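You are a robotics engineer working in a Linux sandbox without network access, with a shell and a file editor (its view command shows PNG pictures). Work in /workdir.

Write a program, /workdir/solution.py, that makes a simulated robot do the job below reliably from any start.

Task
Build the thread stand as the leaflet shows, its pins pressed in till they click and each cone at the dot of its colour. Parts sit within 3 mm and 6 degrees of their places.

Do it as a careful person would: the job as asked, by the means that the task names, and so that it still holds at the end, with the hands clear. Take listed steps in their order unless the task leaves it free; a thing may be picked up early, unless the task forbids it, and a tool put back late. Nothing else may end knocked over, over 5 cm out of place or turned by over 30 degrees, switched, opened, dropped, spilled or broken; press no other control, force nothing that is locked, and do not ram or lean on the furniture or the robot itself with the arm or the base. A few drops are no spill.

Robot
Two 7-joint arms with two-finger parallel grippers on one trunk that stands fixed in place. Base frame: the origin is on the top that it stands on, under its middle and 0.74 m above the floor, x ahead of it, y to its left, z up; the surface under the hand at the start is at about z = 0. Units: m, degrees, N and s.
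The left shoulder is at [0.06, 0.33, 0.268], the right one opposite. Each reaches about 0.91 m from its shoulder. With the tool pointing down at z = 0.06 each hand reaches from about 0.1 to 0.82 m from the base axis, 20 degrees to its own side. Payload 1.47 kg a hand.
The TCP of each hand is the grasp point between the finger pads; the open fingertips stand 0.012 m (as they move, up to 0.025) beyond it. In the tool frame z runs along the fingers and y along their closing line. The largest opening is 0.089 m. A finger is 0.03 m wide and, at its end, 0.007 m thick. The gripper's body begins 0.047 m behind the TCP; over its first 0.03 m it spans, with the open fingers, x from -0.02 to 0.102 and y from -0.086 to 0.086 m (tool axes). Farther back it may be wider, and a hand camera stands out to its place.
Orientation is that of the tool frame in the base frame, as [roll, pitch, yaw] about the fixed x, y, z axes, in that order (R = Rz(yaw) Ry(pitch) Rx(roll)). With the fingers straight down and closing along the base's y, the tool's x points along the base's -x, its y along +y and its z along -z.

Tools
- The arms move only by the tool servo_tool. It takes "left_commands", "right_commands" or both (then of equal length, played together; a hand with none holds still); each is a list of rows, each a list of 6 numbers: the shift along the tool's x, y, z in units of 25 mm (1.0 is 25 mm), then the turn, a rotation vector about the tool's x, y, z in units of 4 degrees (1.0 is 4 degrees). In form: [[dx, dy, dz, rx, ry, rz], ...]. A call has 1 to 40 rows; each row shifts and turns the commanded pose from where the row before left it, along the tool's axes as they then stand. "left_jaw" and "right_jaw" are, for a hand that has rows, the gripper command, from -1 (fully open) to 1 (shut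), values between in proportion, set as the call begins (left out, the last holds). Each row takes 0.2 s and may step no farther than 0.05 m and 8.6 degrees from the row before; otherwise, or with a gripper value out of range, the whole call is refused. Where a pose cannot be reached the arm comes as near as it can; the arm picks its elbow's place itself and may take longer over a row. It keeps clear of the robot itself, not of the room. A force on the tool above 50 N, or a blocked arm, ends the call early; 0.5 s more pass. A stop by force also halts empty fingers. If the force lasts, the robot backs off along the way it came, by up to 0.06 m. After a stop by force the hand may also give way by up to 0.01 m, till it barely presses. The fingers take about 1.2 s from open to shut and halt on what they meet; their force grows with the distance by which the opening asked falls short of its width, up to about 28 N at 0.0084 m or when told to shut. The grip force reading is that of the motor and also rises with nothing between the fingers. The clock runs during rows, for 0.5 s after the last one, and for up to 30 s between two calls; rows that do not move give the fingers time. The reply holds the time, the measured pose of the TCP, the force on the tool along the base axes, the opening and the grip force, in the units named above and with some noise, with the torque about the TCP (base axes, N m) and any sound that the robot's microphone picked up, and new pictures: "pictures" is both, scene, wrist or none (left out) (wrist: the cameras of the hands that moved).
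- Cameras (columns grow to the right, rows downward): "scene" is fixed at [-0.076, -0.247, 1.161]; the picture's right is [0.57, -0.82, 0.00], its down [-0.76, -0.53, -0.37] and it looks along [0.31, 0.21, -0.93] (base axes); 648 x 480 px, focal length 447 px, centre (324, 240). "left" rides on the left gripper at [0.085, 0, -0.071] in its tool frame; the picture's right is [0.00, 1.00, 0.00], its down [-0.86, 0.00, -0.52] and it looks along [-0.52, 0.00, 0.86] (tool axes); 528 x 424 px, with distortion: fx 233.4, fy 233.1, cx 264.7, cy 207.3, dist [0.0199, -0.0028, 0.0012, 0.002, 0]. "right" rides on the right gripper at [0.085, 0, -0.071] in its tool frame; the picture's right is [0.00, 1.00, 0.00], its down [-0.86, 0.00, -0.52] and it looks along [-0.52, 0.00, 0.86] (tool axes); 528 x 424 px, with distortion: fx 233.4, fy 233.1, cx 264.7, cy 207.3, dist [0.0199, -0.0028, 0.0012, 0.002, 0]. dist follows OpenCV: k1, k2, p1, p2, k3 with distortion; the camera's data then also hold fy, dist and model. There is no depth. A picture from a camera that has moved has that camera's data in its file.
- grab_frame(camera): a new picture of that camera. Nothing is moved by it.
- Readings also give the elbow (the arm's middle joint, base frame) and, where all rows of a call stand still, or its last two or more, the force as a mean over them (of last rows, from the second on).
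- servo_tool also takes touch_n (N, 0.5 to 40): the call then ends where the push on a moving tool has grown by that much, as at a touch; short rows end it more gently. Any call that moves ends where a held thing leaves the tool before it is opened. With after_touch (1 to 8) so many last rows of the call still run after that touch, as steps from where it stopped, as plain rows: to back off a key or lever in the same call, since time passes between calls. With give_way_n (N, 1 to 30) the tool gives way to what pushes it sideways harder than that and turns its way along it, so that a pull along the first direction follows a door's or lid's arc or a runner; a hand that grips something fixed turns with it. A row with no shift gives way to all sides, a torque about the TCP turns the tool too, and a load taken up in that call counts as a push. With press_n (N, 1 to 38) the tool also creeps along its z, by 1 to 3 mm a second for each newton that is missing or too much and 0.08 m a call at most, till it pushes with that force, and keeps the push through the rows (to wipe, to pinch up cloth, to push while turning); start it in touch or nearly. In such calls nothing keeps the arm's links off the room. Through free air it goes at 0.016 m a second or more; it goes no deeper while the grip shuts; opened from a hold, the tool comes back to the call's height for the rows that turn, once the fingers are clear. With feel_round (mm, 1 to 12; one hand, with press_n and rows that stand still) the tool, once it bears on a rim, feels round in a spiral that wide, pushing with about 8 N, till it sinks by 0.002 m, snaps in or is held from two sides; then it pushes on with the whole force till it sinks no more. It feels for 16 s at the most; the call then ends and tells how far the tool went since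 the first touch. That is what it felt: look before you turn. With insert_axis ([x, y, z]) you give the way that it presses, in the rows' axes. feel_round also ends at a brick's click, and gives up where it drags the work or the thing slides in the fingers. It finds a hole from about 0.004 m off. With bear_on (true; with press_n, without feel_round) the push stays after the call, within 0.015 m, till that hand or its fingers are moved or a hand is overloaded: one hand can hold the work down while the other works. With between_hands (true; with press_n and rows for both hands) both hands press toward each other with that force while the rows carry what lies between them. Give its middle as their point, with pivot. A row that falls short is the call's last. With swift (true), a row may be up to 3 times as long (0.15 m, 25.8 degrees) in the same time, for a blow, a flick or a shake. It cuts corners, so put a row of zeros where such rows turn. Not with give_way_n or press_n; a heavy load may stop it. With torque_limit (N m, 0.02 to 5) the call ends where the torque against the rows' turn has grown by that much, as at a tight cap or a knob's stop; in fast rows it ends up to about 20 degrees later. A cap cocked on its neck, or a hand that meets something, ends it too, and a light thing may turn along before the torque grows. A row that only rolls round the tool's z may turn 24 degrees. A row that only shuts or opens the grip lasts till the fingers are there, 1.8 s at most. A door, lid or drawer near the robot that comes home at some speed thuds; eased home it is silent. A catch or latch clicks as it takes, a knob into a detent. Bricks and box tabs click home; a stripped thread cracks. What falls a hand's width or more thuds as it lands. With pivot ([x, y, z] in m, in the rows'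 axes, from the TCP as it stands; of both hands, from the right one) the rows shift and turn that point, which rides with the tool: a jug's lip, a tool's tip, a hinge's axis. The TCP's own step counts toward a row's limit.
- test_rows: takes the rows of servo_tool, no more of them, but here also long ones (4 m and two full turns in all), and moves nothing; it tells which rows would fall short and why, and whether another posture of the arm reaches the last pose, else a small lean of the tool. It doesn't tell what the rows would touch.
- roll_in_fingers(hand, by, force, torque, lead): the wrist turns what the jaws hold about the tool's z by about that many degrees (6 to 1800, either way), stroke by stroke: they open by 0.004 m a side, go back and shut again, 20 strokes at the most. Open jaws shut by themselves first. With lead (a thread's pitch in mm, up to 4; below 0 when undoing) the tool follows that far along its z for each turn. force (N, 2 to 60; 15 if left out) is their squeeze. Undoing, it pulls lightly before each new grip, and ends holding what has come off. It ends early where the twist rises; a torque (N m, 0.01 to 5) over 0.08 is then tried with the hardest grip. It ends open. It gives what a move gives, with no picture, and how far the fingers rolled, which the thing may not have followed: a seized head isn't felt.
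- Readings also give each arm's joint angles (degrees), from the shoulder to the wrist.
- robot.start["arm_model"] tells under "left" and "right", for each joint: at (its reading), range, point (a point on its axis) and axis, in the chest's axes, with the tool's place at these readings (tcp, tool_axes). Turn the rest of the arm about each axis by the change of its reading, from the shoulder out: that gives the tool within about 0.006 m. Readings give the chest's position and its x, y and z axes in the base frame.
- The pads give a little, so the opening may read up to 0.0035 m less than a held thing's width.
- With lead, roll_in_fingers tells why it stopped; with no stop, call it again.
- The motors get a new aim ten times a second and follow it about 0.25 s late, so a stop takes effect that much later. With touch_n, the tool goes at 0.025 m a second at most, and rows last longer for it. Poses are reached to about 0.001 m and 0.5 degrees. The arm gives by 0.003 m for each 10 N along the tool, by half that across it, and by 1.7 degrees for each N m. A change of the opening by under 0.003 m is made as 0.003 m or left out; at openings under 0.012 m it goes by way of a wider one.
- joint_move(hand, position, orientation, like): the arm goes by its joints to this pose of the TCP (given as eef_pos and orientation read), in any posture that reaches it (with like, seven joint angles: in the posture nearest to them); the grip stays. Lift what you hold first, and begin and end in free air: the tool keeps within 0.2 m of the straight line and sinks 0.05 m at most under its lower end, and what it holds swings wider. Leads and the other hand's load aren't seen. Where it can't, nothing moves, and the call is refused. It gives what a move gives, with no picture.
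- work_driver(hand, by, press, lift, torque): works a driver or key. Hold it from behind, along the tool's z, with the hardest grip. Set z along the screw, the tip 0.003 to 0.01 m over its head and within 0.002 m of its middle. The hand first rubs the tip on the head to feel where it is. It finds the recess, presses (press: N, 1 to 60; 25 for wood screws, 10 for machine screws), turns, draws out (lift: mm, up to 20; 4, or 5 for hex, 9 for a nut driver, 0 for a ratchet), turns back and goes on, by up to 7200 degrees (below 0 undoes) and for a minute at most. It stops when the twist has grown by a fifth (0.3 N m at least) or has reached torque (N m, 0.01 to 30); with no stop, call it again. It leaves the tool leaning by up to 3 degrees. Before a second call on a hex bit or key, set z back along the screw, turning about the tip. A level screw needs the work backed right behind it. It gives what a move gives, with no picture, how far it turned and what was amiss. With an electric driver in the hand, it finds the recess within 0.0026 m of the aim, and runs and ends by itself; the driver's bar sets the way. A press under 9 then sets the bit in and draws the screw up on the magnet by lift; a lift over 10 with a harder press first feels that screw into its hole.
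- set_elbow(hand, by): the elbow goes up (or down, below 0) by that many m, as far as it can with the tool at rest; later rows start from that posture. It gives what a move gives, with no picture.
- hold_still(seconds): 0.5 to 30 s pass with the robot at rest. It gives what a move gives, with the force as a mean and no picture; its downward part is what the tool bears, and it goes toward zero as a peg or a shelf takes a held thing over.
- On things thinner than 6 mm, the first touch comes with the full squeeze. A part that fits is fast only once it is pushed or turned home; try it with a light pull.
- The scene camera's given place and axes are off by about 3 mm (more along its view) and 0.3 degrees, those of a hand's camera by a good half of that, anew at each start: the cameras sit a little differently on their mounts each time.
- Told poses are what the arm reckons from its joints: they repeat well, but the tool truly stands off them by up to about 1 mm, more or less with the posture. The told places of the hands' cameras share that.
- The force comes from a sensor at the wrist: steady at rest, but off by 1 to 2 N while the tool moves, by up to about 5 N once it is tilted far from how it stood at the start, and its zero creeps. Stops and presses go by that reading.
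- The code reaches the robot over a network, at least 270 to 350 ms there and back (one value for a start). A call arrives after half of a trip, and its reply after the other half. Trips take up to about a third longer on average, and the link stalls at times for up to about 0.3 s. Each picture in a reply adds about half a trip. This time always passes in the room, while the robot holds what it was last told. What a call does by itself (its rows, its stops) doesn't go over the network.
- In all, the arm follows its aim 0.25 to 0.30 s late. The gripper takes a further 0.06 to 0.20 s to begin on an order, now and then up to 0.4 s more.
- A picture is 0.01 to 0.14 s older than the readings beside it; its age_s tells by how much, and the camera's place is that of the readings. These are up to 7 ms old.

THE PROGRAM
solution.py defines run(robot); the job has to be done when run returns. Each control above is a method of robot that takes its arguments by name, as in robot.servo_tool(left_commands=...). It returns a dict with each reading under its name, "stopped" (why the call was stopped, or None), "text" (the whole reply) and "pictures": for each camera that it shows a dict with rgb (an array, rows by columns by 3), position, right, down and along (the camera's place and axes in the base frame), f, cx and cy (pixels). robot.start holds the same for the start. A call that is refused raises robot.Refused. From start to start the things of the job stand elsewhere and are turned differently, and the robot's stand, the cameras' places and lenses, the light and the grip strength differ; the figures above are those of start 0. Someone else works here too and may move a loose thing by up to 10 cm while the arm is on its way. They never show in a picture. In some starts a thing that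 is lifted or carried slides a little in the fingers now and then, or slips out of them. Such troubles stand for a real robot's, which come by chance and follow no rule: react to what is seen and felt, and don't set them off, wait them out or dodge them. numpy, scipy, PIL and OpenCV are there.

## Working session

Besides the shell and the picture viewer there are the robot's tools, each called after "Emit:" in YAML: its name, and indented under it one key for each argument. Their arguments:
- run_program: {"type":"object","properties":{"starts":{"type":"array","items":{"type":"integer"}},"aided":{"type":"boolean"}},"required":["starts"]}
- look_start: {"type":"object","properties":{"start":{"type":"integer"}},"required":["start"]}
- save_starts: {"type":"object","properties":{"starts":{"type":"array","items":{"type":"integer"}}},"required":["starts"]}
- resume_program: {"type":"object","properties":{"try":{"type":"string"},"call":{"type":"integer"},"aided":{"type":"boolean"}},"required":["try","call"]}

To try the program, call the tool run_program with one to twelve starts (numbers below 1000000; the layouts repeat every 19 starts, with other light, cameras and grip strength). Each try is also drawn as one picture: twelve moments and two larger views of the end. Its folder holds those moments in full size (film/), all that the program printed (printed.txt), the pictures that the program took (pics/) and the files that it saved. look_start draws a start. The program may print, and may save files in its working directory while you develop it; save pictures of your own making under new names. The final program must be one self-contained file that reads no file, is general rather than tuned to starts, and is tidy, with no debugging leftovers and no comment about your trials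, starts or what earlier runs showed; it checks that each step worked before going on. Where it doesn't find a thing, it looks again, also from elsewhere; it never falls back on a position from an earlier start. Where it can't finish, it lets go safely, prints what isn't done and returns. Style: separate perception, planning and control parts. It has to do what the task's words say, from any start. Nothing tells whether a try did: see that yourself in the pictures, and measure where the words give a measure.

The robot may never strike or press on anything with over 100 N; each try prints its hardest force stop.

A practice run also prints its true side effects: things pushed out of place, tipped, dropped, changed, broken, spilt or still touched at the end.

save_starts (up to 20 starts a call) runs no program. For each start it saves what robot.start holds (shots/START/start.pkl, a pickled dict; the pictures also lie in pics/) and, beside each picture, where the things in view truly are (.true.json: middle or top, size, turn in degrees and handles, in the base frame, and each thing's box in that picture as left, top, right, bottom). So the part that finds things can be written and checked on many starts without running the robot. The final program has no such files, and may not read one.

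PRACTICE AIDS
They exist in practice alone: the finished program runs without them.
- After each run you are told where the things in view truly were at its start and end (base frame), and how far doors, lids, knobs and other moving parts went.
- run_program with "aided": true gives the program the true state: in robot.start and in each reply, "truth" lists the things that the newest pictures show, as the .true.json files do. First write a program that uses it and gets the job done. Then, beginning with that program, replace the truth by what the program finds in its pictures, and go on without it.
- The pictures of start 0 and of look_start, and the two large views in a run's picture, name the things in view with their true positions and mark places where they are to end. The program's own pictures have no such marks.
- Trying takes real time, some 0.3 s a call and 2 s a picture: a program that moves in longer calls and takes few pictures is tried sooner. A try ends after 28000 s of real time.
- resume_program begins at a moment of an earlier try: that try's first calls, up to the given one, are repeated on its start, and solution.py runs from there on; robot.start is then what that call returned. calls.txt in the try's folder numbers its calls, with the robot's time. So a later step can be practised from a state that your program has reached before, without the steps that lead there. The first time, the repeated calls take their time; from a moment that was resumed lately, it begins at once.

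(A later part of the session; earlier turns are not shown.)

Emit:
run_program:
  starts: [39,41,42,43,44,46,47,48,49,50,51,55]
  aided: true

```text
start 39: the program ran to its end; ended at 719 s after 331 calls; force stops 0; side effects: none; picture: runs/013_start39/film.png
truly, at the start (base frame, m): thread stand base middle [0.302, -0.102, 0.024], turned -17.0 degrees; felt pad middle [0.245, 0.27, 0.013], turned -90.0 degrees; cone holder middle [0.42, 0.315, 0.029], turned -90.0 degrees; blue overlocking cone middle [0.2, -0.485, 0.064], turned -161.0 degrees; felt pad middle [0.245, 0.16, 0.013], turned -90.0 degrees; cone holder middle [0.42, 0.248, 0.029], turned -90.0 degrees; green overlocking cone middle [0.345, -0.503, 0.064], turned 37.0 degrees; felt pad middle [0.333, 0.27, 0.013], turned -90.0 degrees; cone holder middle [0.471, 0.413, 0.02], turned -160.0 degrees; red overlocking cone middle [0.23, -0.368, 0.064], turned -47.0 degrees; felt pad middle [0.333, 0.16, 0.013], turned -90.0 degrees; cone holder middle [0.42, 0.114, 0.029], turned -90.0 degrees; yellow overlocking cone middle [0.387, -0.391, 0.064], turned 0.0 degrees; guide mast middle [0.481, -0.434, 0.109], turned -88.0 degrees; thread guide middle [0.338, -0.588, 0.022], turned 174.0 degrees; spool pin middle [0.5, 0.315, 0.057], turned -90.0 degrees
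truly, at the end (base frame, m): thread stand base middle [0.302, -0.102, 0.024], turned -17.0 degrees; felt pad middle [0.433, -0.137, 0.021], turned 172.0 degrees; cone holder middle [0.356, -0.113, 0.049], turned -145.0 degrees; blue overlocking cone middle [0.175, -0.056, 0.08], turned -79.0 degrees; felt pad middle [0.175, -0.055, 0.021], turned -149.0 degrees; cone holder middle [0.251, -0.079, 0.049], turned -68.0 degrees; green overlocking cone middle [0.252, -0.079, 0.08], turned 120.0 degrees; felt pad middle [0.356, -0.112, 0.021], turned -106.0 degrees; cone holder middle [0.432, -0.137, 0.049], turned 122.0 degrees; red overlocking cone middle [0.357, -0.113, 0.08], turned -177.0 degrees; felt pad middle [0.251, -0.079, 0.021], turned -147.0 degrees; yellow overlocking cone middle [0.431, -0.138, 0.08], turned 1.0 degrees; guide mast middle [0.304, -0.096, 0.117], turned -17.0 degrees; thread guide middle [0.304, -0.097, 0.214], turned 163.0 degrees; spool pin middle [0.432, -0.136, 0.066], turned -127.0 degrees; spool pin middle [0.356, -0.113, 0.066], turned -127.0 degrees
cone 3: the cone has slipped out of the right hand
The thread stand is built. cpu 23

start 41: the program ran to its end; ended at 360 s after 171 calls; force stops 0; side effects: none; picture: runs/013_start41/film.png
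truly, at the start (base frame, m): thread stand base middle [0.276, -0.054, 0.024], turned -19.0 degrees; felt pad middle [0.195, 0.27, 0.013], turned -90.0 degrees; cone holder middle [0.377, 0.407, 0.02], turned 1.0 degrees; felt pad middle [0.195, 0.16, 0.013], turned -90.0 degrees; cone holder middle [0.37, 0.248, 0.029], turned -90.0 degrees; green overlocking cone middle [0.295, -0.474, 0.064], turned 6.0 degrees; felt pad middle [0.283, 0.27, 0.013], turned -90.0 degrees; cone holder middle [0.37, 0.181, 0.029], turned -90.0 degrees; red overlocking cone middle [0.215, -0.365, 0.064], turned -90.0 degrees; felt pad middle [0.283, 0.16, 0.013], turned -90.0 degrees; cone holder middle [0.37, 0.114, 0.029], turned -90.0 degrees; yellow overlocking cone middle [0.31, -0.374, 0.064], turned 3.0 degrees; guide mast middle [0.44, -0.435, 0.109], turned -90.0 degrees; thread guide middle [0.315, -0.556, 0.023], turned 0.0 degrees; spool pin middle [0.45, 0.315, 0.057], turned -90.0 degrees; spool pin middle [0.45, 0.248, 0.057], turned -90.0 degrees
truly, at the end (base frame, m): thread stand base middle [0.276, -0.054, 0.024], turned -19.0 degrees; felt pad middle [0.196, 0.27, 0.013], turned -90.0 degrees; blue overlocking cone middle [0.108, -0.449, 0.055], turned 94.0 degrees; felt pad middle [0.331, -0.066, 0.021], turned -27.0 degrees; cone holder middle [0.371, 0.248, 0.029], turned -90.0 degrees; green overlocking cone middle [0.295, -0.474, 0.064], turned 6.0 degrees; felt pad middle [0.226, -0.031, 0.021], turned -147.0 degrees; cone holder middle [0.371, 0.181, 0.029], turned -90.0 degrees; red overlocking cone middle [0.215, -0.365, 0.064], turned -90.0 degrees; felt pad middle [0.151, -0.006, 0.021], turned -147.0 degrees; cone holder middle [0.371, 0.114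, 0.029], turned -90.0 degrees; yellow overlocking cone middle [0.31, -0.374, 0.064], turned 3.0 degrees; guide mast middle [0.44, -0.435, 0.109], turned -90.0 degrees; thread guide middle [0.315, -0.556, 0.023], turned 0.0 degrees; spool pin middle [0.407, -0.093, 0.066], turned -108.0 degrees; spool pin middle [0.331, -0.066, 0.066], turned -134.0 degrees
felt pad 4: the left arm has come to a posture that does not serve
felt pad 4: the left arm has come to a posture that does not serve
felt pad 4: the left arm has come to a posture that does not serve
Giving up: 8 attempts at the felt pad 4 have failed. Not done: felt pad 4, cone holder 1, cone holder 2, cone  cpu 16

start 42: the program ran to its end; ended at 254 s after 123 calls; force stops 0; side effects: none; picture: runs/013_start42/film.png
truly, at the start (base frame, m): thread stand base middle [0.283, 0.1, 0.024], turned -27.0 degrees; felt pad middle [0.245, 0.52, 0.013], turned -90.0 degrees; cone holder middle [0.491, 0.648, 0.02], turned 57.0 degrees; felt pad middle [0.245, 0.41, 0.013], turned -90.0 degrees; cone holder middle [0.42, 0.498, 0.029], turned -90.0 degrees; green overlocking cone middle [0.375, -0.215, 0.064], turned -90.0 degrees; felt pad middle [0.333, 0.52, 0.013], turned -90.0 degrees; cone holder middle [0.42, 0.431, 0.029], turned -90.0 degrees; felt pad middle [0.333, 0.41, 0.013], turned -90.0 degrees; cone holder middle [0.42, 0.364, 0.029], turned -90.0 degrees; yellow overlocking cone middle [0.3, -0.193, 0.064], turned 94.0 degrees; guide mast middle [0.49, -0.185, 0.109], turned -90.0 degrees; thread guide middle [0.365, -0.306, 0.023], turned 0.0 degrees; spool pin middle [0.5, 0.565, 0.057], turned -90.0 degrees; spool pin middle [0.5, 0.498, 0.057], turned -90.0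 degrees; spool pin middle [0.5, 0.431, 0.057], turned -90.0 degrees
truly, at the end (base frame, m): thread stand base middle [0.283, 0.1, 0.024], turned -27.0 degrees; blue overlocking cone middle [0.116, -0.177, 0.055], turned 108.0 degrees; felt pad middle [0.245, 0.41, 0.013], turned -90.0 degrees; green overlocking cone middle [0.375, -0.215, 0.064], turned -90.0 degrees; cone holder middle [0.42, 0.431, 0.029], turned -90.0 degrees; red overlocking cone middle [0.234, -0.11, 0.064], turned 77.0 degrees; felt pad middle [0.333, 0.41, 0.013], turned -90.0 degrees; cone holder middle [0.42, 0.364, 0.029], turned -90.0 degrees; yellow overlocking cone middle [0.3, -0.193, 0.064], turned 94.0 degrees; guide mast middle [0.49, -0.185, 0.109], turned -90.0 degrees; thread guide middle [0.365, -0.306, 0.023], turned 0.0 degrees; spool pin middle [0.52, 0.019, 0.005], turned 10.0 degrees; spool pin middle [0.336, 0.08, 0.066], turned -157.0 degrees; spool pin middle [0.238, 0.13, 0.066], turned -115.0 degrees; spool pin middle [0.165, 0.167, 0.066], turned 83.0 degrees; pin board middle [0.365, 0.465, 0.019], turned -90.0 degrees
spool pin 4: neither hand can get at the spool pin
spool pin 4: neither hand can get at the spool pin
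spool pin 4: neither hand can get at the spool pin
Giving up: 8 attempts at the spool pin 4 have failed. Not done: spool pin 4, felt pad 1, felt pad 2, felt pad  cpu 10

start 43: the program ran to its end; ended at 371 s after 172 calls; force stops 0; side effects: none; picture: runs/013_start43/film.png
truly, at the start (base frame, m): thread stand base middle [0.273, -0.044, 0.024], turned 15.0 degrees; felt pad middle [0.245, 0.32, 0.013], turned -90.0 degrees; cone holder middle [0.42, 0.365, 0.029], turned -90.0 degrees; blue overlocking cone middle [0.266, -0.428, 0.064], turned 119.0 degrees; felt pad middle [0.245, 0.21, 0.013], turned -90.0 degrees; cone holder middle [0.451, 0.505, 0.02], turned 170.0 degrees; green overlocking cone middle [0.356, -0.443, 0.064], turned -107.0 degrees; felt pad middle [0.333, 0.32, 0.013], turned -90.0 degrees; cone holder middle [0.42, 0.231, 0.029], turned -90.0 degrees; red overlocking cone middle [0.228, -0.186, 0.022], turned 0.0 degrees; felt pad middle [0.333, 0.21, 0.013], turned -90.0 degrees; cone holder middle [0.42, 0.164, 0.029], turned -90.0 degrees; yellow overlocking cone middle [0.386, -0.301, 0.064], turned -9.0 degrees; guide mast middle [0.49, -0.385, 0.109], turned -90.0 degrees; thread guide middle [0.365, -0.506, 0.023], turned 0.0 degrees; spool pin middle [0.5, 0.365, 0.057], turned -90.0 degrees
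truly, at the end (base frame, m): thread stand base middle [0.273, -0.044, 0.024], turned 15.0 degrees; felt pad middle [0.218, -0.051, 0.021], turned 46.0 degrees; cone holder middle [0.42, 0.365, 0.029], turned -90.0 degrees; blue overlocking cone middle [0.266, -0.428, 0.064], turned 119.0 degrees; felt pad middle [0.245, 0.21, 0.013], turned -90.0 degrees; cone holder middle [0.451, 0.505, 0.02], turned 170.0 degrees; green overlocking cone middle [0.356, -0.443, 0.064], turned -107.0 degrees; felt pad middle [0.324, -0.024, 0.021], turned 164.0 degrees; cone holder middle [0.42, 0.231, 0.029], turned -90.0 degrees; red overlocking cone middle [0.228, -0.186, 0.022], turned 0.0 degrees; felt pad middle [0.305, 0.165, 0.013], turned -90.0 degrees; cone holder middle [0.42, 0.164, 0.029], turned -90.0 degrees; yellow overlocking cone middle [0.386, -0.301, 0.064], turned -9.0 degrees; guide mast middle [0.49, -0.385, 0.109], turned -90.0 degrees; thread guide middle [0.365, -0.506, 0.023], turned 0.0 degrees; spool pin middle [0.402, -0.004, 0.066], turned -106.0 degrees
felt pad 4: the left arm has come to a posture that does not serve
felt pad 4: the left arm has come to a posture that does not serve
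felt pad 4: the left arm has come to a posture that does not serve
Giving up: 8 attempts at the felt pad 4 have failed. Not done: felt pad 4, cone holder 1, cone holder 2, cone  cpu 15

start 44: the program ran to its end; ended at 365 s after 150 calls; force stops 1, the hardest at 56 N; side effects: none; picture: runs/013_start44/film.png
truly, at the start (base frame, m): thread stand base middle [0.278, -0.123, 0.024], turned 79.0 degrees; felt pad middle [0.245, 0.27, 0.013], turned -90.0 degrees; cone holder middle [0.42, 0.315, 0.029], turned -90.0 degrees; blue overlocking cone middle [0.104, -0.479, 0.055], turned 7.0 degrees; felt pad middle [0.245, 0.16, 0.013], turned -90.0 degrees; cone holder middle [0.42, 0.248, 0.029], turned -90.0 degrees; green overlocking cone middle [0.308, -0.47, 0.064], turned 109.0 degrees; felt pad middle [0.333, 0.27, 0.013], turned -90.0 degrees; cone holder middle [0.428, 0.399, 0.02], turned 160.0 degrees; red overlocking cone middle [0.265, -0.365, 0.064], turned -90.0 degrees; felt pad middle [0.333, 0.16, 0.013], turned -90.0 degrees; cone holder middle [0.42, 0.114, 0.029], turned -90.0 degrees; yellow overlocking cone middle [0.396, -0.414, 0.064], turned -13.0 degrees; guide mast middle [0.49, -0.435, 0.109], turned -90.0 degrees; thread guide middle [0.365, -0.556, 0.023], turned 0.0 degrees; spool pin middle [0.5, 0.315, 0.057], turned -90.0 degrees
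truly, at the end (base frame, m): thread stand base middle [0.277, -0.122, 0.024], turned 78.0 degrees; felt pad middle [0.244, 0.27, 0.013], turned -90.0 degrees; cone holder middle [0.419, 0.315, 0.029], turned -90.0 degrees; blue overlocking cone middle [0.104, -0.479, 0.055], turned 7.0 degrees; felt pad middle [0.244, 0.16, 0.013], turned -90.0 degrees; cone holder middle [0.419, 0.248, 0.029], turned -90.0 degrees; green overlocking cone middle [0.308, -0.47, 0.064], turned 109.0 degrees; felt pad middle [0.332, 0.27, 0.013], turned -90.0 degrees; cone holder middle [0.428, 0.399, 0.02], turned 160.0 degrees; red overlocking cone middle [0.265, -0.365, 0.064], turned -90.0 degrees; felt pad middle [0.332, 0.16, 0.013], turned -90.0 degrees; cone holder middle [0.419, 0.114, 0.029], turned -90.0 degrees; yellow overlocking cone middle [0.396, -0.414, 0.064], turned -13.0 degrees; guide mast middle [0.49, -0.435, 0.109], turned -90.0 degrees; thread guide middle [0.365, -0.556, 0.023], turned 0.0 degrees; spool pin middle [0.26, -0.176, 0.066], turned -154.0 degrees
spool pin 4: neither hand can get at the spool pin
spool pin 4: neither hand can get at the spool pin
spool pin 4: neither hand can get at the spool pin
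Giving up: 8 attempts at the spool pin 4 have failed. Not done: spool pin 4, felt pad 1, felt pad 2, felt pad  cpu 11

start 46: the program ran to its end; ended at 337 s after 145 calls; force stops 0; side effects: none; picture: runs/013_start46/film.png
truly, at the start (base frame, m): thread stand base middle [0.294, 0.09, 0.024], turned 160.0 degrees; cone holder middle [0.438, 0.634, 0.02], turned -2.0 degrees; blue overlocking cone middle [0.086, -0.166, 0.055], turned 67.0 degrees; cone holder middle [0.42, 0.498, 0.029], turned -90.0 degrees; green overlocking cone middle [0.293, -0.244, 0.064], turned -3.0 degrees; felt pad middle [0.333, 0.52, 0.013], turned -90.0 degrees; cone holder middle [0.42, 0.431, 0.029], turned -90.0 degrees; red overlocking cone middle [0.265, -0.115, 0.064], turned -90.0 degrees; felt pad middle [0.333, 0.41, 0.013], turned -90.0 degrees; cone holder middle [0.42, 0.364, 0.029], turned -90.0 degrees; yellow overlocking cone middle [0.374, -0.168, 0.064], turned -165.0 degrees; guide mast middle [0.49, -0.185, 0.109], turned -90.0 degrees; thread guide middle [0.365, -0.306, 0.023], turned 0.0 degrees; spool pin middle [0.5, 0.565, 0.057], turned -90.0 degrees; spool pin middle [0.5, 0.498, 0.057], turned -90.0 degrees; spool pin middle [0.5, 0.431, 0.057], turned -90.0 degrees
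truly, at the end (base frame, m): thread stand base middle [0.294, 0.09, 0.024], turned 160.0 degrees; felt pad middle [0.24, 0.103, 0.021], turned -169.0 degrees; blue overlocking cone middle [0.086, -0.166, 0.055], turned 67.0 degrees; felt pad middle [0.245, 0.41, 0.013], turned -90.0 degrees; cone holder middle [0.42, 0.498, 0.029], turned -90.0 degrees; green overlocking cone middle [0.293, -0.244, 0.064], turned -3.0 degrees; felt pad middle [0.345, 0.065, 0.021], turned -150.0 degrees; cone holder middle [0.42, 0.431, 0.029], turned -90.0 degrees; red overlocking cone middle [0.265, -0.115, 0.064], turned -90.0 degrees; felt pad middle [0.42, 0.038, 0.021], turned 107.0 degrees; cone holder middle [0.42, 0.364, 0.029], turned -90.0 degrees; yellow overlocking cone middle [0.374, -0.168, 0.064], turned -165.0 degrees; guide mast middle [0.49, -0.185, 0.109], turned -90.0 degrees; thread guide middle [0.365, -0.306, 0.023], turned 0.0 degrees; spool pin middle [0.165, 0.128, 0.066], turned -169.0 degrees; spool pin middle [0.24, 0.102, 0.066], turned 170.0 degrees
felt pad 4: neither hand can get at the felt pad
felt pad 4: neither hand can get at the felt pad
felt pad 4: neither hand can get at the felt pad
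Giving up: 8 attempts at the felt pad 4 have failed. Not done: felt pad 4, cone holder 1, cone holder 2, cone  cpu 19

start 47: the program ran to its end; ended at 346 s after 170 calls; force stops 0; side effects: none; picture: runs/013_start47/film.png
truly, at the start (base frame, m): thread stand base middle [0.304, 0.101, 0.024], turned 150.0 degrees; felt pad middle [0.245, 0.52, 0.013], turned -90.0 degrees; cone holder middle [0.455, 0.663, 0.02], turned 150.0 degrees; blue overlocking cone middle [0.109, -0.162, 0.055], turned -82.0 degrees; felt pad middle [0.245, 0.41, 0.013], turned -90.0 degrees; cone holder middle [0.42, 0.498, 0.029], turned -90.0 degrees; green overlocking cone middle [0.348, -0.218, 0.064], turned 98.0 degrees; felt pad middle [0.333, 0.52, 0.013], turned -90.0 degrees; cone holder middle [0.42, 0.431, 0.029], turned -90.0 degrees; red overlocking cone middle [0.265, -0.115, 0.064], turned -90.0 degrees; felt pad middle [0.333, 0.41, 0.013], turned -90.0 degrees; cone holder middle [0.42, 0.364, 0.029], turned -90.0 degrees; yellow overlocking cone middle [0.375, -0.115, 0.064], turned -90.0 degrees; guide mast middle [0.49, -0.185, 0.109], turned -90.0 degrees; thread guide middle [0.318, -0.334, 0.022], turned 156.0 degrees; spool pin middle [0.5, 0.565, 0.057], turned -90.0 degrees
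truly, at the end (base frame, m): thread stand base middle [0.304, 0.101, 0.024], turned 150.0 degrees; felt pad middle [0.252, 0.123, 0.021], turned -179.0 degrees; cone holder middle [0.455, 0.663, 0.02], turned 150.0 degrees; blue overlocking cone middle [0.109, -0.162, 0.055], turned -82.0 degrees; felt pad middle [0.243, 0.411, 0.013], turned -90.0 degrees; cone holder middle [0.418, 0.499, 0.029], turned -90.0 degrees; green overlocking cone middle [0.348, -0.218, 0.064], turned 98.0 degrees; felt pad middle [0.349, 0.068, 0.021], turned 179.0 degrees; cone holder middle [0.418, 0.432, 0.029], turned -90.0 degrees; red overlocking cone middle [0.265, -0.115, 0.064], turned -90.0 degrees; felt pad middle [0.31, 0.368, 0.013], turned -86.0 degrees; cone holder middle [0.418, 0.365, 0.029], turned -90.0 degrees; yellow overlocking cone middle [0.375, -0.115, 0.064], turned -90.0 degrees; guide mast middle [0.49, -0.185, 0.109], turned -90.0 degrees; thread guide middle [0.318, -0.334, 0.022], turned 156.0 degrees; spool pin middle [0.183, 0.162, 0.065], turned 61.0 degrees
felt pad 4: neither hand can get at the felt pad
felt pad 4: neither hand can get at the felt pad
felt pad 4: neither hand can get at the felt pad
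Giving up: 8 attempts at the felt pad 4 have failed. Not done: felt pad 4, cone holder 1, cone holder 2, cone  cpu 20

start 48: the program ran to its end; ended at 852 s after 374 calls; force stops 0; side effects: cs mast is still touched; picture: runs/013_start48/film.png
truly, at the start (base frame, m): thread stand base middle [0.254, -0.017, 0.024], turned -150.0 degrees; felt pad middle [0.195, 0.37, 0.013], turned -90.0 degrees; cone holder middle [0.442, 0.54, 0.02], turned 70.0 degrees; blue overlocking cone middle [0.201, -0.393, 0.064], turned 175.0 degrees; felt pad middle [0.195, 0.26, 0.013], turned -90.0 degrees; cone holder middle [0.37, 0.348, 0.029], turned -90.0 degrees; green overlocking cone middle [0.288, -0.382, 0.064], turned 29.0 degrees; felt pad middle [0.283, 0.37, 0.013], turned -90.0 degrees; cone holder middle [0.367, 0.497, 0.02], turned 133.0 degrees; felt pad middle [0.283, 0.26, 0.013], turned -90.0 degrees; cone holder middle [0.37, 0.214, 0.029], turned -90.0 degrees; yellow overlocking cone middle [0.331, -0.28, 0.064], turned -41.0 degrees; guide mast middle [0.436, -0.339, 0.109], turned -91.0 degrees; thread guide middle [0.309, -0.458, 0.023], turned -1.0 degrees; spool pin middle [0.45, 0.415, 0.057], turned -90.0 degrees; spool pin middle [0.45, 0.348, 0.057], turned -90.0 degrees
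truly, at the end (base frame, m): thread stand base middle [0.254, -0.017, 0.024], turned -150.0 degrees; felt pad middle [0.209, -0.048, 0.021], turned -1.0 degrees; cone holder middle [0.139, -0.09, 0.049], turned -44.0 degrees; blue overlocking cone middle [0.375, 0.044, 0.08], turned 32.0 degrees; felt pad middle [0.247, 0.235, 0.013], turned -90.0 degrees; green overlocking cone middle [0.304, 0.005, 0.072], turned 97.0 degrees; felt pad middle [0.14, -0.089, 0.021], turned 177.0 degrees; cone holder middle [0.209, -0.05, 0.049], turned 45.0 degrees; red overlocking cone middle [0.209, -0.05, 0.08], turned 142.0 degrees; felt pad middle [0.375, 0.045, 0.021], turned -120.0 degrees; yellow overlocking cone middle [0.139, -0.09, 0.08], turned 8.0 degrees; guide mast middle [0.258, -0.026, 0.255], turned 30.0 degrees; thread guide middle [0.309, -0.458, 0.023], turned -1.0 degrees; spool pin middle [0.139, -0.089, 0.066], turned -161.0 degrees; spool pin middle [0.209, -0.049, 0.066], turned 179.0 degrees; spool pin middle [0.304, 0.005, 0.066], turned -121.0 degrees
mast: it does not go all the way down
mast: it does not go all the way down
mast: it does not go all the way down
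Giving up: 8 attempts at the mast have failed. Not done: mast, guide. cpu 22

start 49: the program ran to its end; ended at 373 s after 177 calls; force stops 0; side effects: cs pad0 is still touched; picture: runs/013_start49/film.png
truly, at the start (base frame, m): thread stand base middle [0.25, -0.121, 0.024], turned -98.0 degrees; felt pad middle [0.245, 0.27, 0.013], turned -90.0 degrees; cone holder middle [0.449, 0.408, 0.02], turned 10.0 degrees; blue overlocking cone middle [0.245, -0.482, 0.064], turned 124.0 degrees; felt pad middle [0.245, 0.16, 0.013], turned -90.0 degrees; cone holder middle [0.42, 0.248, 0.029], turned -90.0 degrees; green overlocking cone middle [0.339, -0.487, 0.064], turned -164.0 degrees; felt pad middle [0.333, 0.27, 0.013], turned -90.0 degrees; cone holder middle [0.42, 0.181, 0.029], turned -90.0 degrees; red overlocking cone middle [0.265, -0.365, 0.064], turned -90.0 degrees; felt pad middle [0.333, 0.16, 0.013], turned -90.0 degrees; cone holder middle [0.42, 0.114, 0.029], turned -90.0 degrees; yellow overlocking cone middle [0.412, -0.355, 0.064], turned 25.0 degrees; guide mast middle [0.49, -0.435, 0.109], turned -90.0 degrees; thread guide middle [0.275, -0.576, 0.022], turned -171.0 degrees; spool pin middle [0.5, 0.315, 0.057], turned -90.0 degrees
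truly, at the end (base frame, m): thread stand base middle [0.25, -0.121, 0.024], turned -98.0 degrees; felt pad middle [0.245, 0.27, 0.154], turned -90.0 degrees; cone holder middle [0.449, 0.408, 0.02], turned 10.0 degrees; blue overlocking cone middle [0.245, -0.482, 0.064], turned 124.0 degrees; felt pad middle [0.274, 0.012, 0.021], turned 111.0 degrees; cone holder middle [0.42, 0.248, 0.029], turned -90.0 degrees; green overlocking cone middle [0.339, -0.487, 0.064], turned -164.0 degrees; felt pad middle [0.333, 0.27, 0.013], turned -90.0 degrees; cone holder middle [0.42, 0.181, 0.029], turned -90.0 degrees; red overlocking cone middle [0.265, -0.365, 0.064], turned -90.0 degrees; felt pad middle [0.263, -0.068, 0.021], turned -50.0 degrees; cone holder middle [0.42, 0.114, 0.029], turned -90.0 degrees; yellow overlocking cone middle [0.412, -0.355, 0.064], turned 25.0 degrees; guide mast middle [0.49, -0.435, 0.109], turned -90.0 degrees; thread guide middle [0.275, -0.576, 0.022], turned -171.0 degrees; spool pin middle [0.237, -0.256, 0.065], turned -168.0 degrees
felt pad 3: the left arm finds no way
felt pad 3: the left arm finds no way
felt pad 3: the left arm finds no way
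Giving up: 8 attempts at the felt pad 3 have failed. Not done: felt pad 3, felt pad 4, cone holder 1, cone hol cpu 78

start 50: the program ran to its end; ended at 551 s after 258 calls; force stops 0; side effects: none; picture: runs/013_start50/film.png
truly, at the start (base frame, m): thread stand base middle [0.274, -0.051, 0.024], turned -164.0 degrees; felt pad middle [0.195, 0.37, 0.013], turned -90.0 degrees; cone holder middle [0.392, 0.494, 0.02], turned -148.0 degrees; blue overlocking cone middle [0.17, -0.332, 0.064], turned 0.0 degrees; felt pad middle [0.195, 0.26, 0.013], turned -90.0 degrees; cone holder middle [0.37, 0.348, 0.029], turned -90.0 degrees; green overlocking cone middle [0.288, -0.365, 0.064], turned 8.0 degrees; felt pad middle [0.283, 0.37, 0.013], turned -90.0 degrees; cone holder middle [0.37, 0.281, 0.029], turned -90.0 degrees; red overlocking cone middle [0.215, -0.261, 0.064], turned -89.0 degrees; felt pad middle [0.283, 0.26, 0.013], turned -90.0 degrees; cone holder middle [0.37, 0.214, 0.029], turned -90.0 degrees; yellow overlocking cone middle [0.356, -0.259, 0.064], turned -151.0 degrees; guide mast middle [0.441, -0.327, 0.109], turned -89.0 degrees; thread guide middle [0.318, -0.45, 0.023], turned 1.0 degrees; spool pin middle [0.45, 0.415, 0.057], turned -90.0 degrees
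truly, at the end (base frame, m): thread stand base middle [0.274, -0.051, 0.024], turned -164.0 degrees; felt pad middle [0.222, -0.071, 0.021], turned 6.0 degrees; cone holder middle [0.147, -0.094, 0.049], turned 129.0 degrees; blue overlocking cone middle [0.17, -0.332, 0.064], turned 0.0 degrees; felt pad middle [0.329, -0.041, 0.021], turned 86.0 degrees; cone holder middle [0.223, -0.072, 0.049], turned -135.0 degrees; green overlocking cone middle [0.288, -0.365, 0.064], turned 8.0 degrees; felt pad middle [0.145, -0.094, 0.021], turned 168.0 degrees; cone holder middle [0.329, -0.042, 0.049], turned -135.0 degrees; red overlocking cone middle [0.215, -0.261, 0.064], turned -89.0 degrees; felt pad middle [0.406, -0.019, 0.021], turned -156.0 degrees; cone holder middle [0.406, -0.02, 0.049], turned -115.0 degrees; yellow overlocking cone middle [0.356, -0.259, 0.064], turned -151.0 degrees; guide mast middle [0.441, -0.327, 0.109], turned -89.0 degrees; thread guide middle [0.318, -0.45, 0.023], turned 1.0 degrees; spool pin middle [0.147, -0.094, 0.066], turned 166.0 degrees
cone 1: the right hand did not get where it should (out of reach)
cone 1: the right hand did not get where it should (out of reach)
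cone 1: the right hand did not get where it should (out of reach)
Giving up: 8 attempts at the cone 1 have failed. Not done: cone 1, cone 2, cone 3, cone 4, mast, guide. cpu 21

start 51: the program ran to its end; ended at 765 s after 355 calls; force stops 0; side effects: none; picture: runs/013_start51/film.png
truly, at the start (base frame, m): thread stand base middle [0.31, -0.17, 0.024], turned -90.0 degrees; felt pad middle [0.245, 0.22, 0.013], turned -90.0 degrees; cone holder middle [0.421, 0.351, 0.02], turned -51.0 degrees; blue overlocking cone middle [0.099, -0.497, 0.055], turned -132.0 degrees; felt pad middle [0.245, 0.11, 0.013], turned -90.0 degrees; cone holder middle [0.42, 0.198, 0.029], turned -90.0 degrees; green overlocking cone middle [0.325, -0.52, 0.064], turned 3.0 degrees; felt pad middle [0.333, 0.22, 0.013], turned -90.0 degrees; cone holder middle [0.42, 0.131, 0.029], turned -90.0 degrees; red overlocking cone middle [0.227, -0.401, 0.064], turned -68.0 degrees; felt pad middle [0.333, 0.11, 0.013], turned -90.0 degrees; cone holder middle [0.42, 0.064, 0.029], turned -90.0 degrees; yellow overlocking cone middle [0.349, -0.416, 0.064], turned -148.0 degrees; guide mast middle [0.49, -0.485, 0.109], turned -90.0 degrees; thread guide middle [0.365, -0.606, 0.023], turned 0.0 degrees; spool pin middle [0.5, 0.265, 0.057], turned -90.0 degrees
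truly, at the end (base frame, m): thread stand base middle [0.31, -0.17, 0.024], turned -90.0 degrees; felt pad middle [0.317, -0.305, 0.021], turned -21.0 degrees; cone holder middle [0.316, -0.305, 0.049], turned 159.0 degrees; blue overlocking cone middle [0.317, -0.036, 0.08], turned 138.0 degrees; felt pad middle [0.316, -0.114, 0.021], turned -100.0 degrees; cone holder middle [0.317, -0.225, 0.049], turned -121.0 degrees; green overlocking cone middle [0.315, -0.116, 0.08], turned 73.0 degrees; felt pad middle [0.316, -0.226, 0.021], turned -139.0 degrees; cone holder middle [0.317, -0.115, 0.049], turned -141.0 degrees; red overlocking cone middle [0.316, -0.226, 0.08], turned 141.0 degrees; felt pad middle [0.316, -0.036, 0.021], turned -92.0 degrees; cone holder middle [0.316, -0.036, 0.049], turned -120.0 degrees; yellow overlocking cone middle [0.316, -0.306, 0.08], turned -118.0 degrees; thread guide middle [0.316, -0.171, 0.214], turned 90.0 degrees; spool pin middle [0.316, -0.305, 0.066], turned -140.0 degrees; spool pin middle [0.316, -0.225, 0.066], turned -140.0 degrees
felt pad 1: a felt pad is not where it was
cone holder 2: a cone holder is not where it was
The thread stand is built. cpu 24

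start 55: the program ran to its end; ended at 230 s after 105 calls; force stops 0; side effects: none; picture: runs/013_start55/film.png
truly, at the start (base frame, m): thread stand base middle [0.318, -0.128, 0.024], turned 16.0 degrees; cone holder middle [0.435, 0.395, 0.02], turned -145.0 degrees; blue overlocking cone middle [0.258, -0.547, 0.064], turned -50.0 degrees; cone holder middle [0.42, 0.196, 0.029], turned -90.0 degrees; green overlocking cone middle [0.371, -0.514, 0.064], turned -88.0 degrees; felt pad middle [0.333, 0.218, 0.013], turned -90.0 degrees; cone holder middle [0.42, 0.129, 0.029], turned -90.0 degrees; red overlocking cone middle [0.257, -0.419, 0.064], turned -88.0 degrees; felt pad middle [0.333, 0.108, 0.013], turned -90.0 degrees; cone holder middle [0.42, 0.062, 0.029], turned -90.0 degrees; yellow overlocking cone middle [0.406, -0.415, 0.064], turned -175.0 degrees; guide mast middle [0.484, -0.48, 0.109], turned -88.0 degrees; thread guide middle [0.365, -0.606, 0.023], turned 2.0 degrees; spool pin middle [0.499, 0.264, 0.057], turned -90.0 degrees; spool pin middle [0.5, 0.197, 0.057], turned -90.0 degrees; spool pin middle [0.5, 0.13, 0.057], turned -90.0 degrees
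truly, at the end (base frame, m): thread stand base middle [0.318, -0.128, 0.024], turned 16.0 degrees; felt pad middle [0.243, 0.218, 0.013], turned -90.0 degrees; cone holder middle [0.435, 0.395, 0.02], turned -145.0 degrees; blue overlocking cone middle [0.258, -0.547, 0.064], turned -50.0 degrees; felt pad middle [0.244, 0.108, 0.013], turned -90.0 degrees; cone holder middle [0.418, 0.197, 0.029], turned -90.0 degrees; green overlocking cone middle [0.371, -0.514, 0.064], turned -88.0 degrees; felt pad middle [0.331, 0.219, 0.013], turned -90.0 degrees; cone holder middle [0.419, 0.13, 0.029], turned -90.0 degrees; red overlocking cone middle [0.257, -0.419, 0.064], turned -88.0 degrees; felt pad middle [0.332, 0.109, 0.013], turned -90.0 degrees; cone holder middle [0.419, 0.063, 0.029], turned -90.0 degrees; yellow overlocking cone middle [0.406, -0.415, 0.064], turned -175.0 degrees; guide mast middle [0.484, -0.48, 0.109], turned -88.0 degrees; thread guide middle [0.365, -0.606, 0.023], turned 2.0 degrees; spool pin middle [0.371, -0.108, 0.066], turned -134.0 degrees
spool pin 4: neither hand can get at the spool pin
spool pin 4: neither hand can get at the spool pin
spool pin 4: neither hand can get at the spool pin
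Giving up: 8 attempts at the spool pin 4 have failed. Not done: spool pin 4, felt pad 1, felt pad 2, felt pad  cpu 11
```

```bash
cd /workdir; wc -l dev/*.py; ls runs | tail -30
```

```text
    24 dev/cam.py
    24 dev/dbg.py
     8 dev/ed.py
  1927 dev/final.py
    29 dev/hull.py
    17 dev/kin0.py
    11 dev/lay.py
    11 dev/mont.py
     5 dev/p0_head.py
   142 dev/p1_geom.py
   186 dev/p2_arm.py
   299 dev/p3a_view.py
   152 dev/p3b_parts.py
   138 dev/p3c_find.py
   149 dev/p3d_scene.py
   207 dev/p4_plan.py
   135 dev/p4b_grips.py
   126 dev/p5_control.py
    94 dev/p5b_crew.py
    95 dev/p6_survey.py
   199 dev/p7_job.py
    15 dev/rect.py
    64 dev/rp.py
    10 dev/t1.py
    12 dev/t2.py
    42 dev/trace.py
    42 dev/vt.py
    42 dev/xlib.py
    75 dev/xlib2.py
    26 dev/xlib3.py
  4306 total
008_start7
009_start5
009_start7
010_start19
010_start20
010_start21
010_start22
010_start23
010_start25
010_start27
010_start28
010_start29
010_start31
010_start32
010_start34
011_start17
011_start7
012_start7
013_start39
013_start41
013_start42
013_start43
013_start44
013_start46
013_start47
013_start48
013_start49
013_start50
013_start51
013_start55
```

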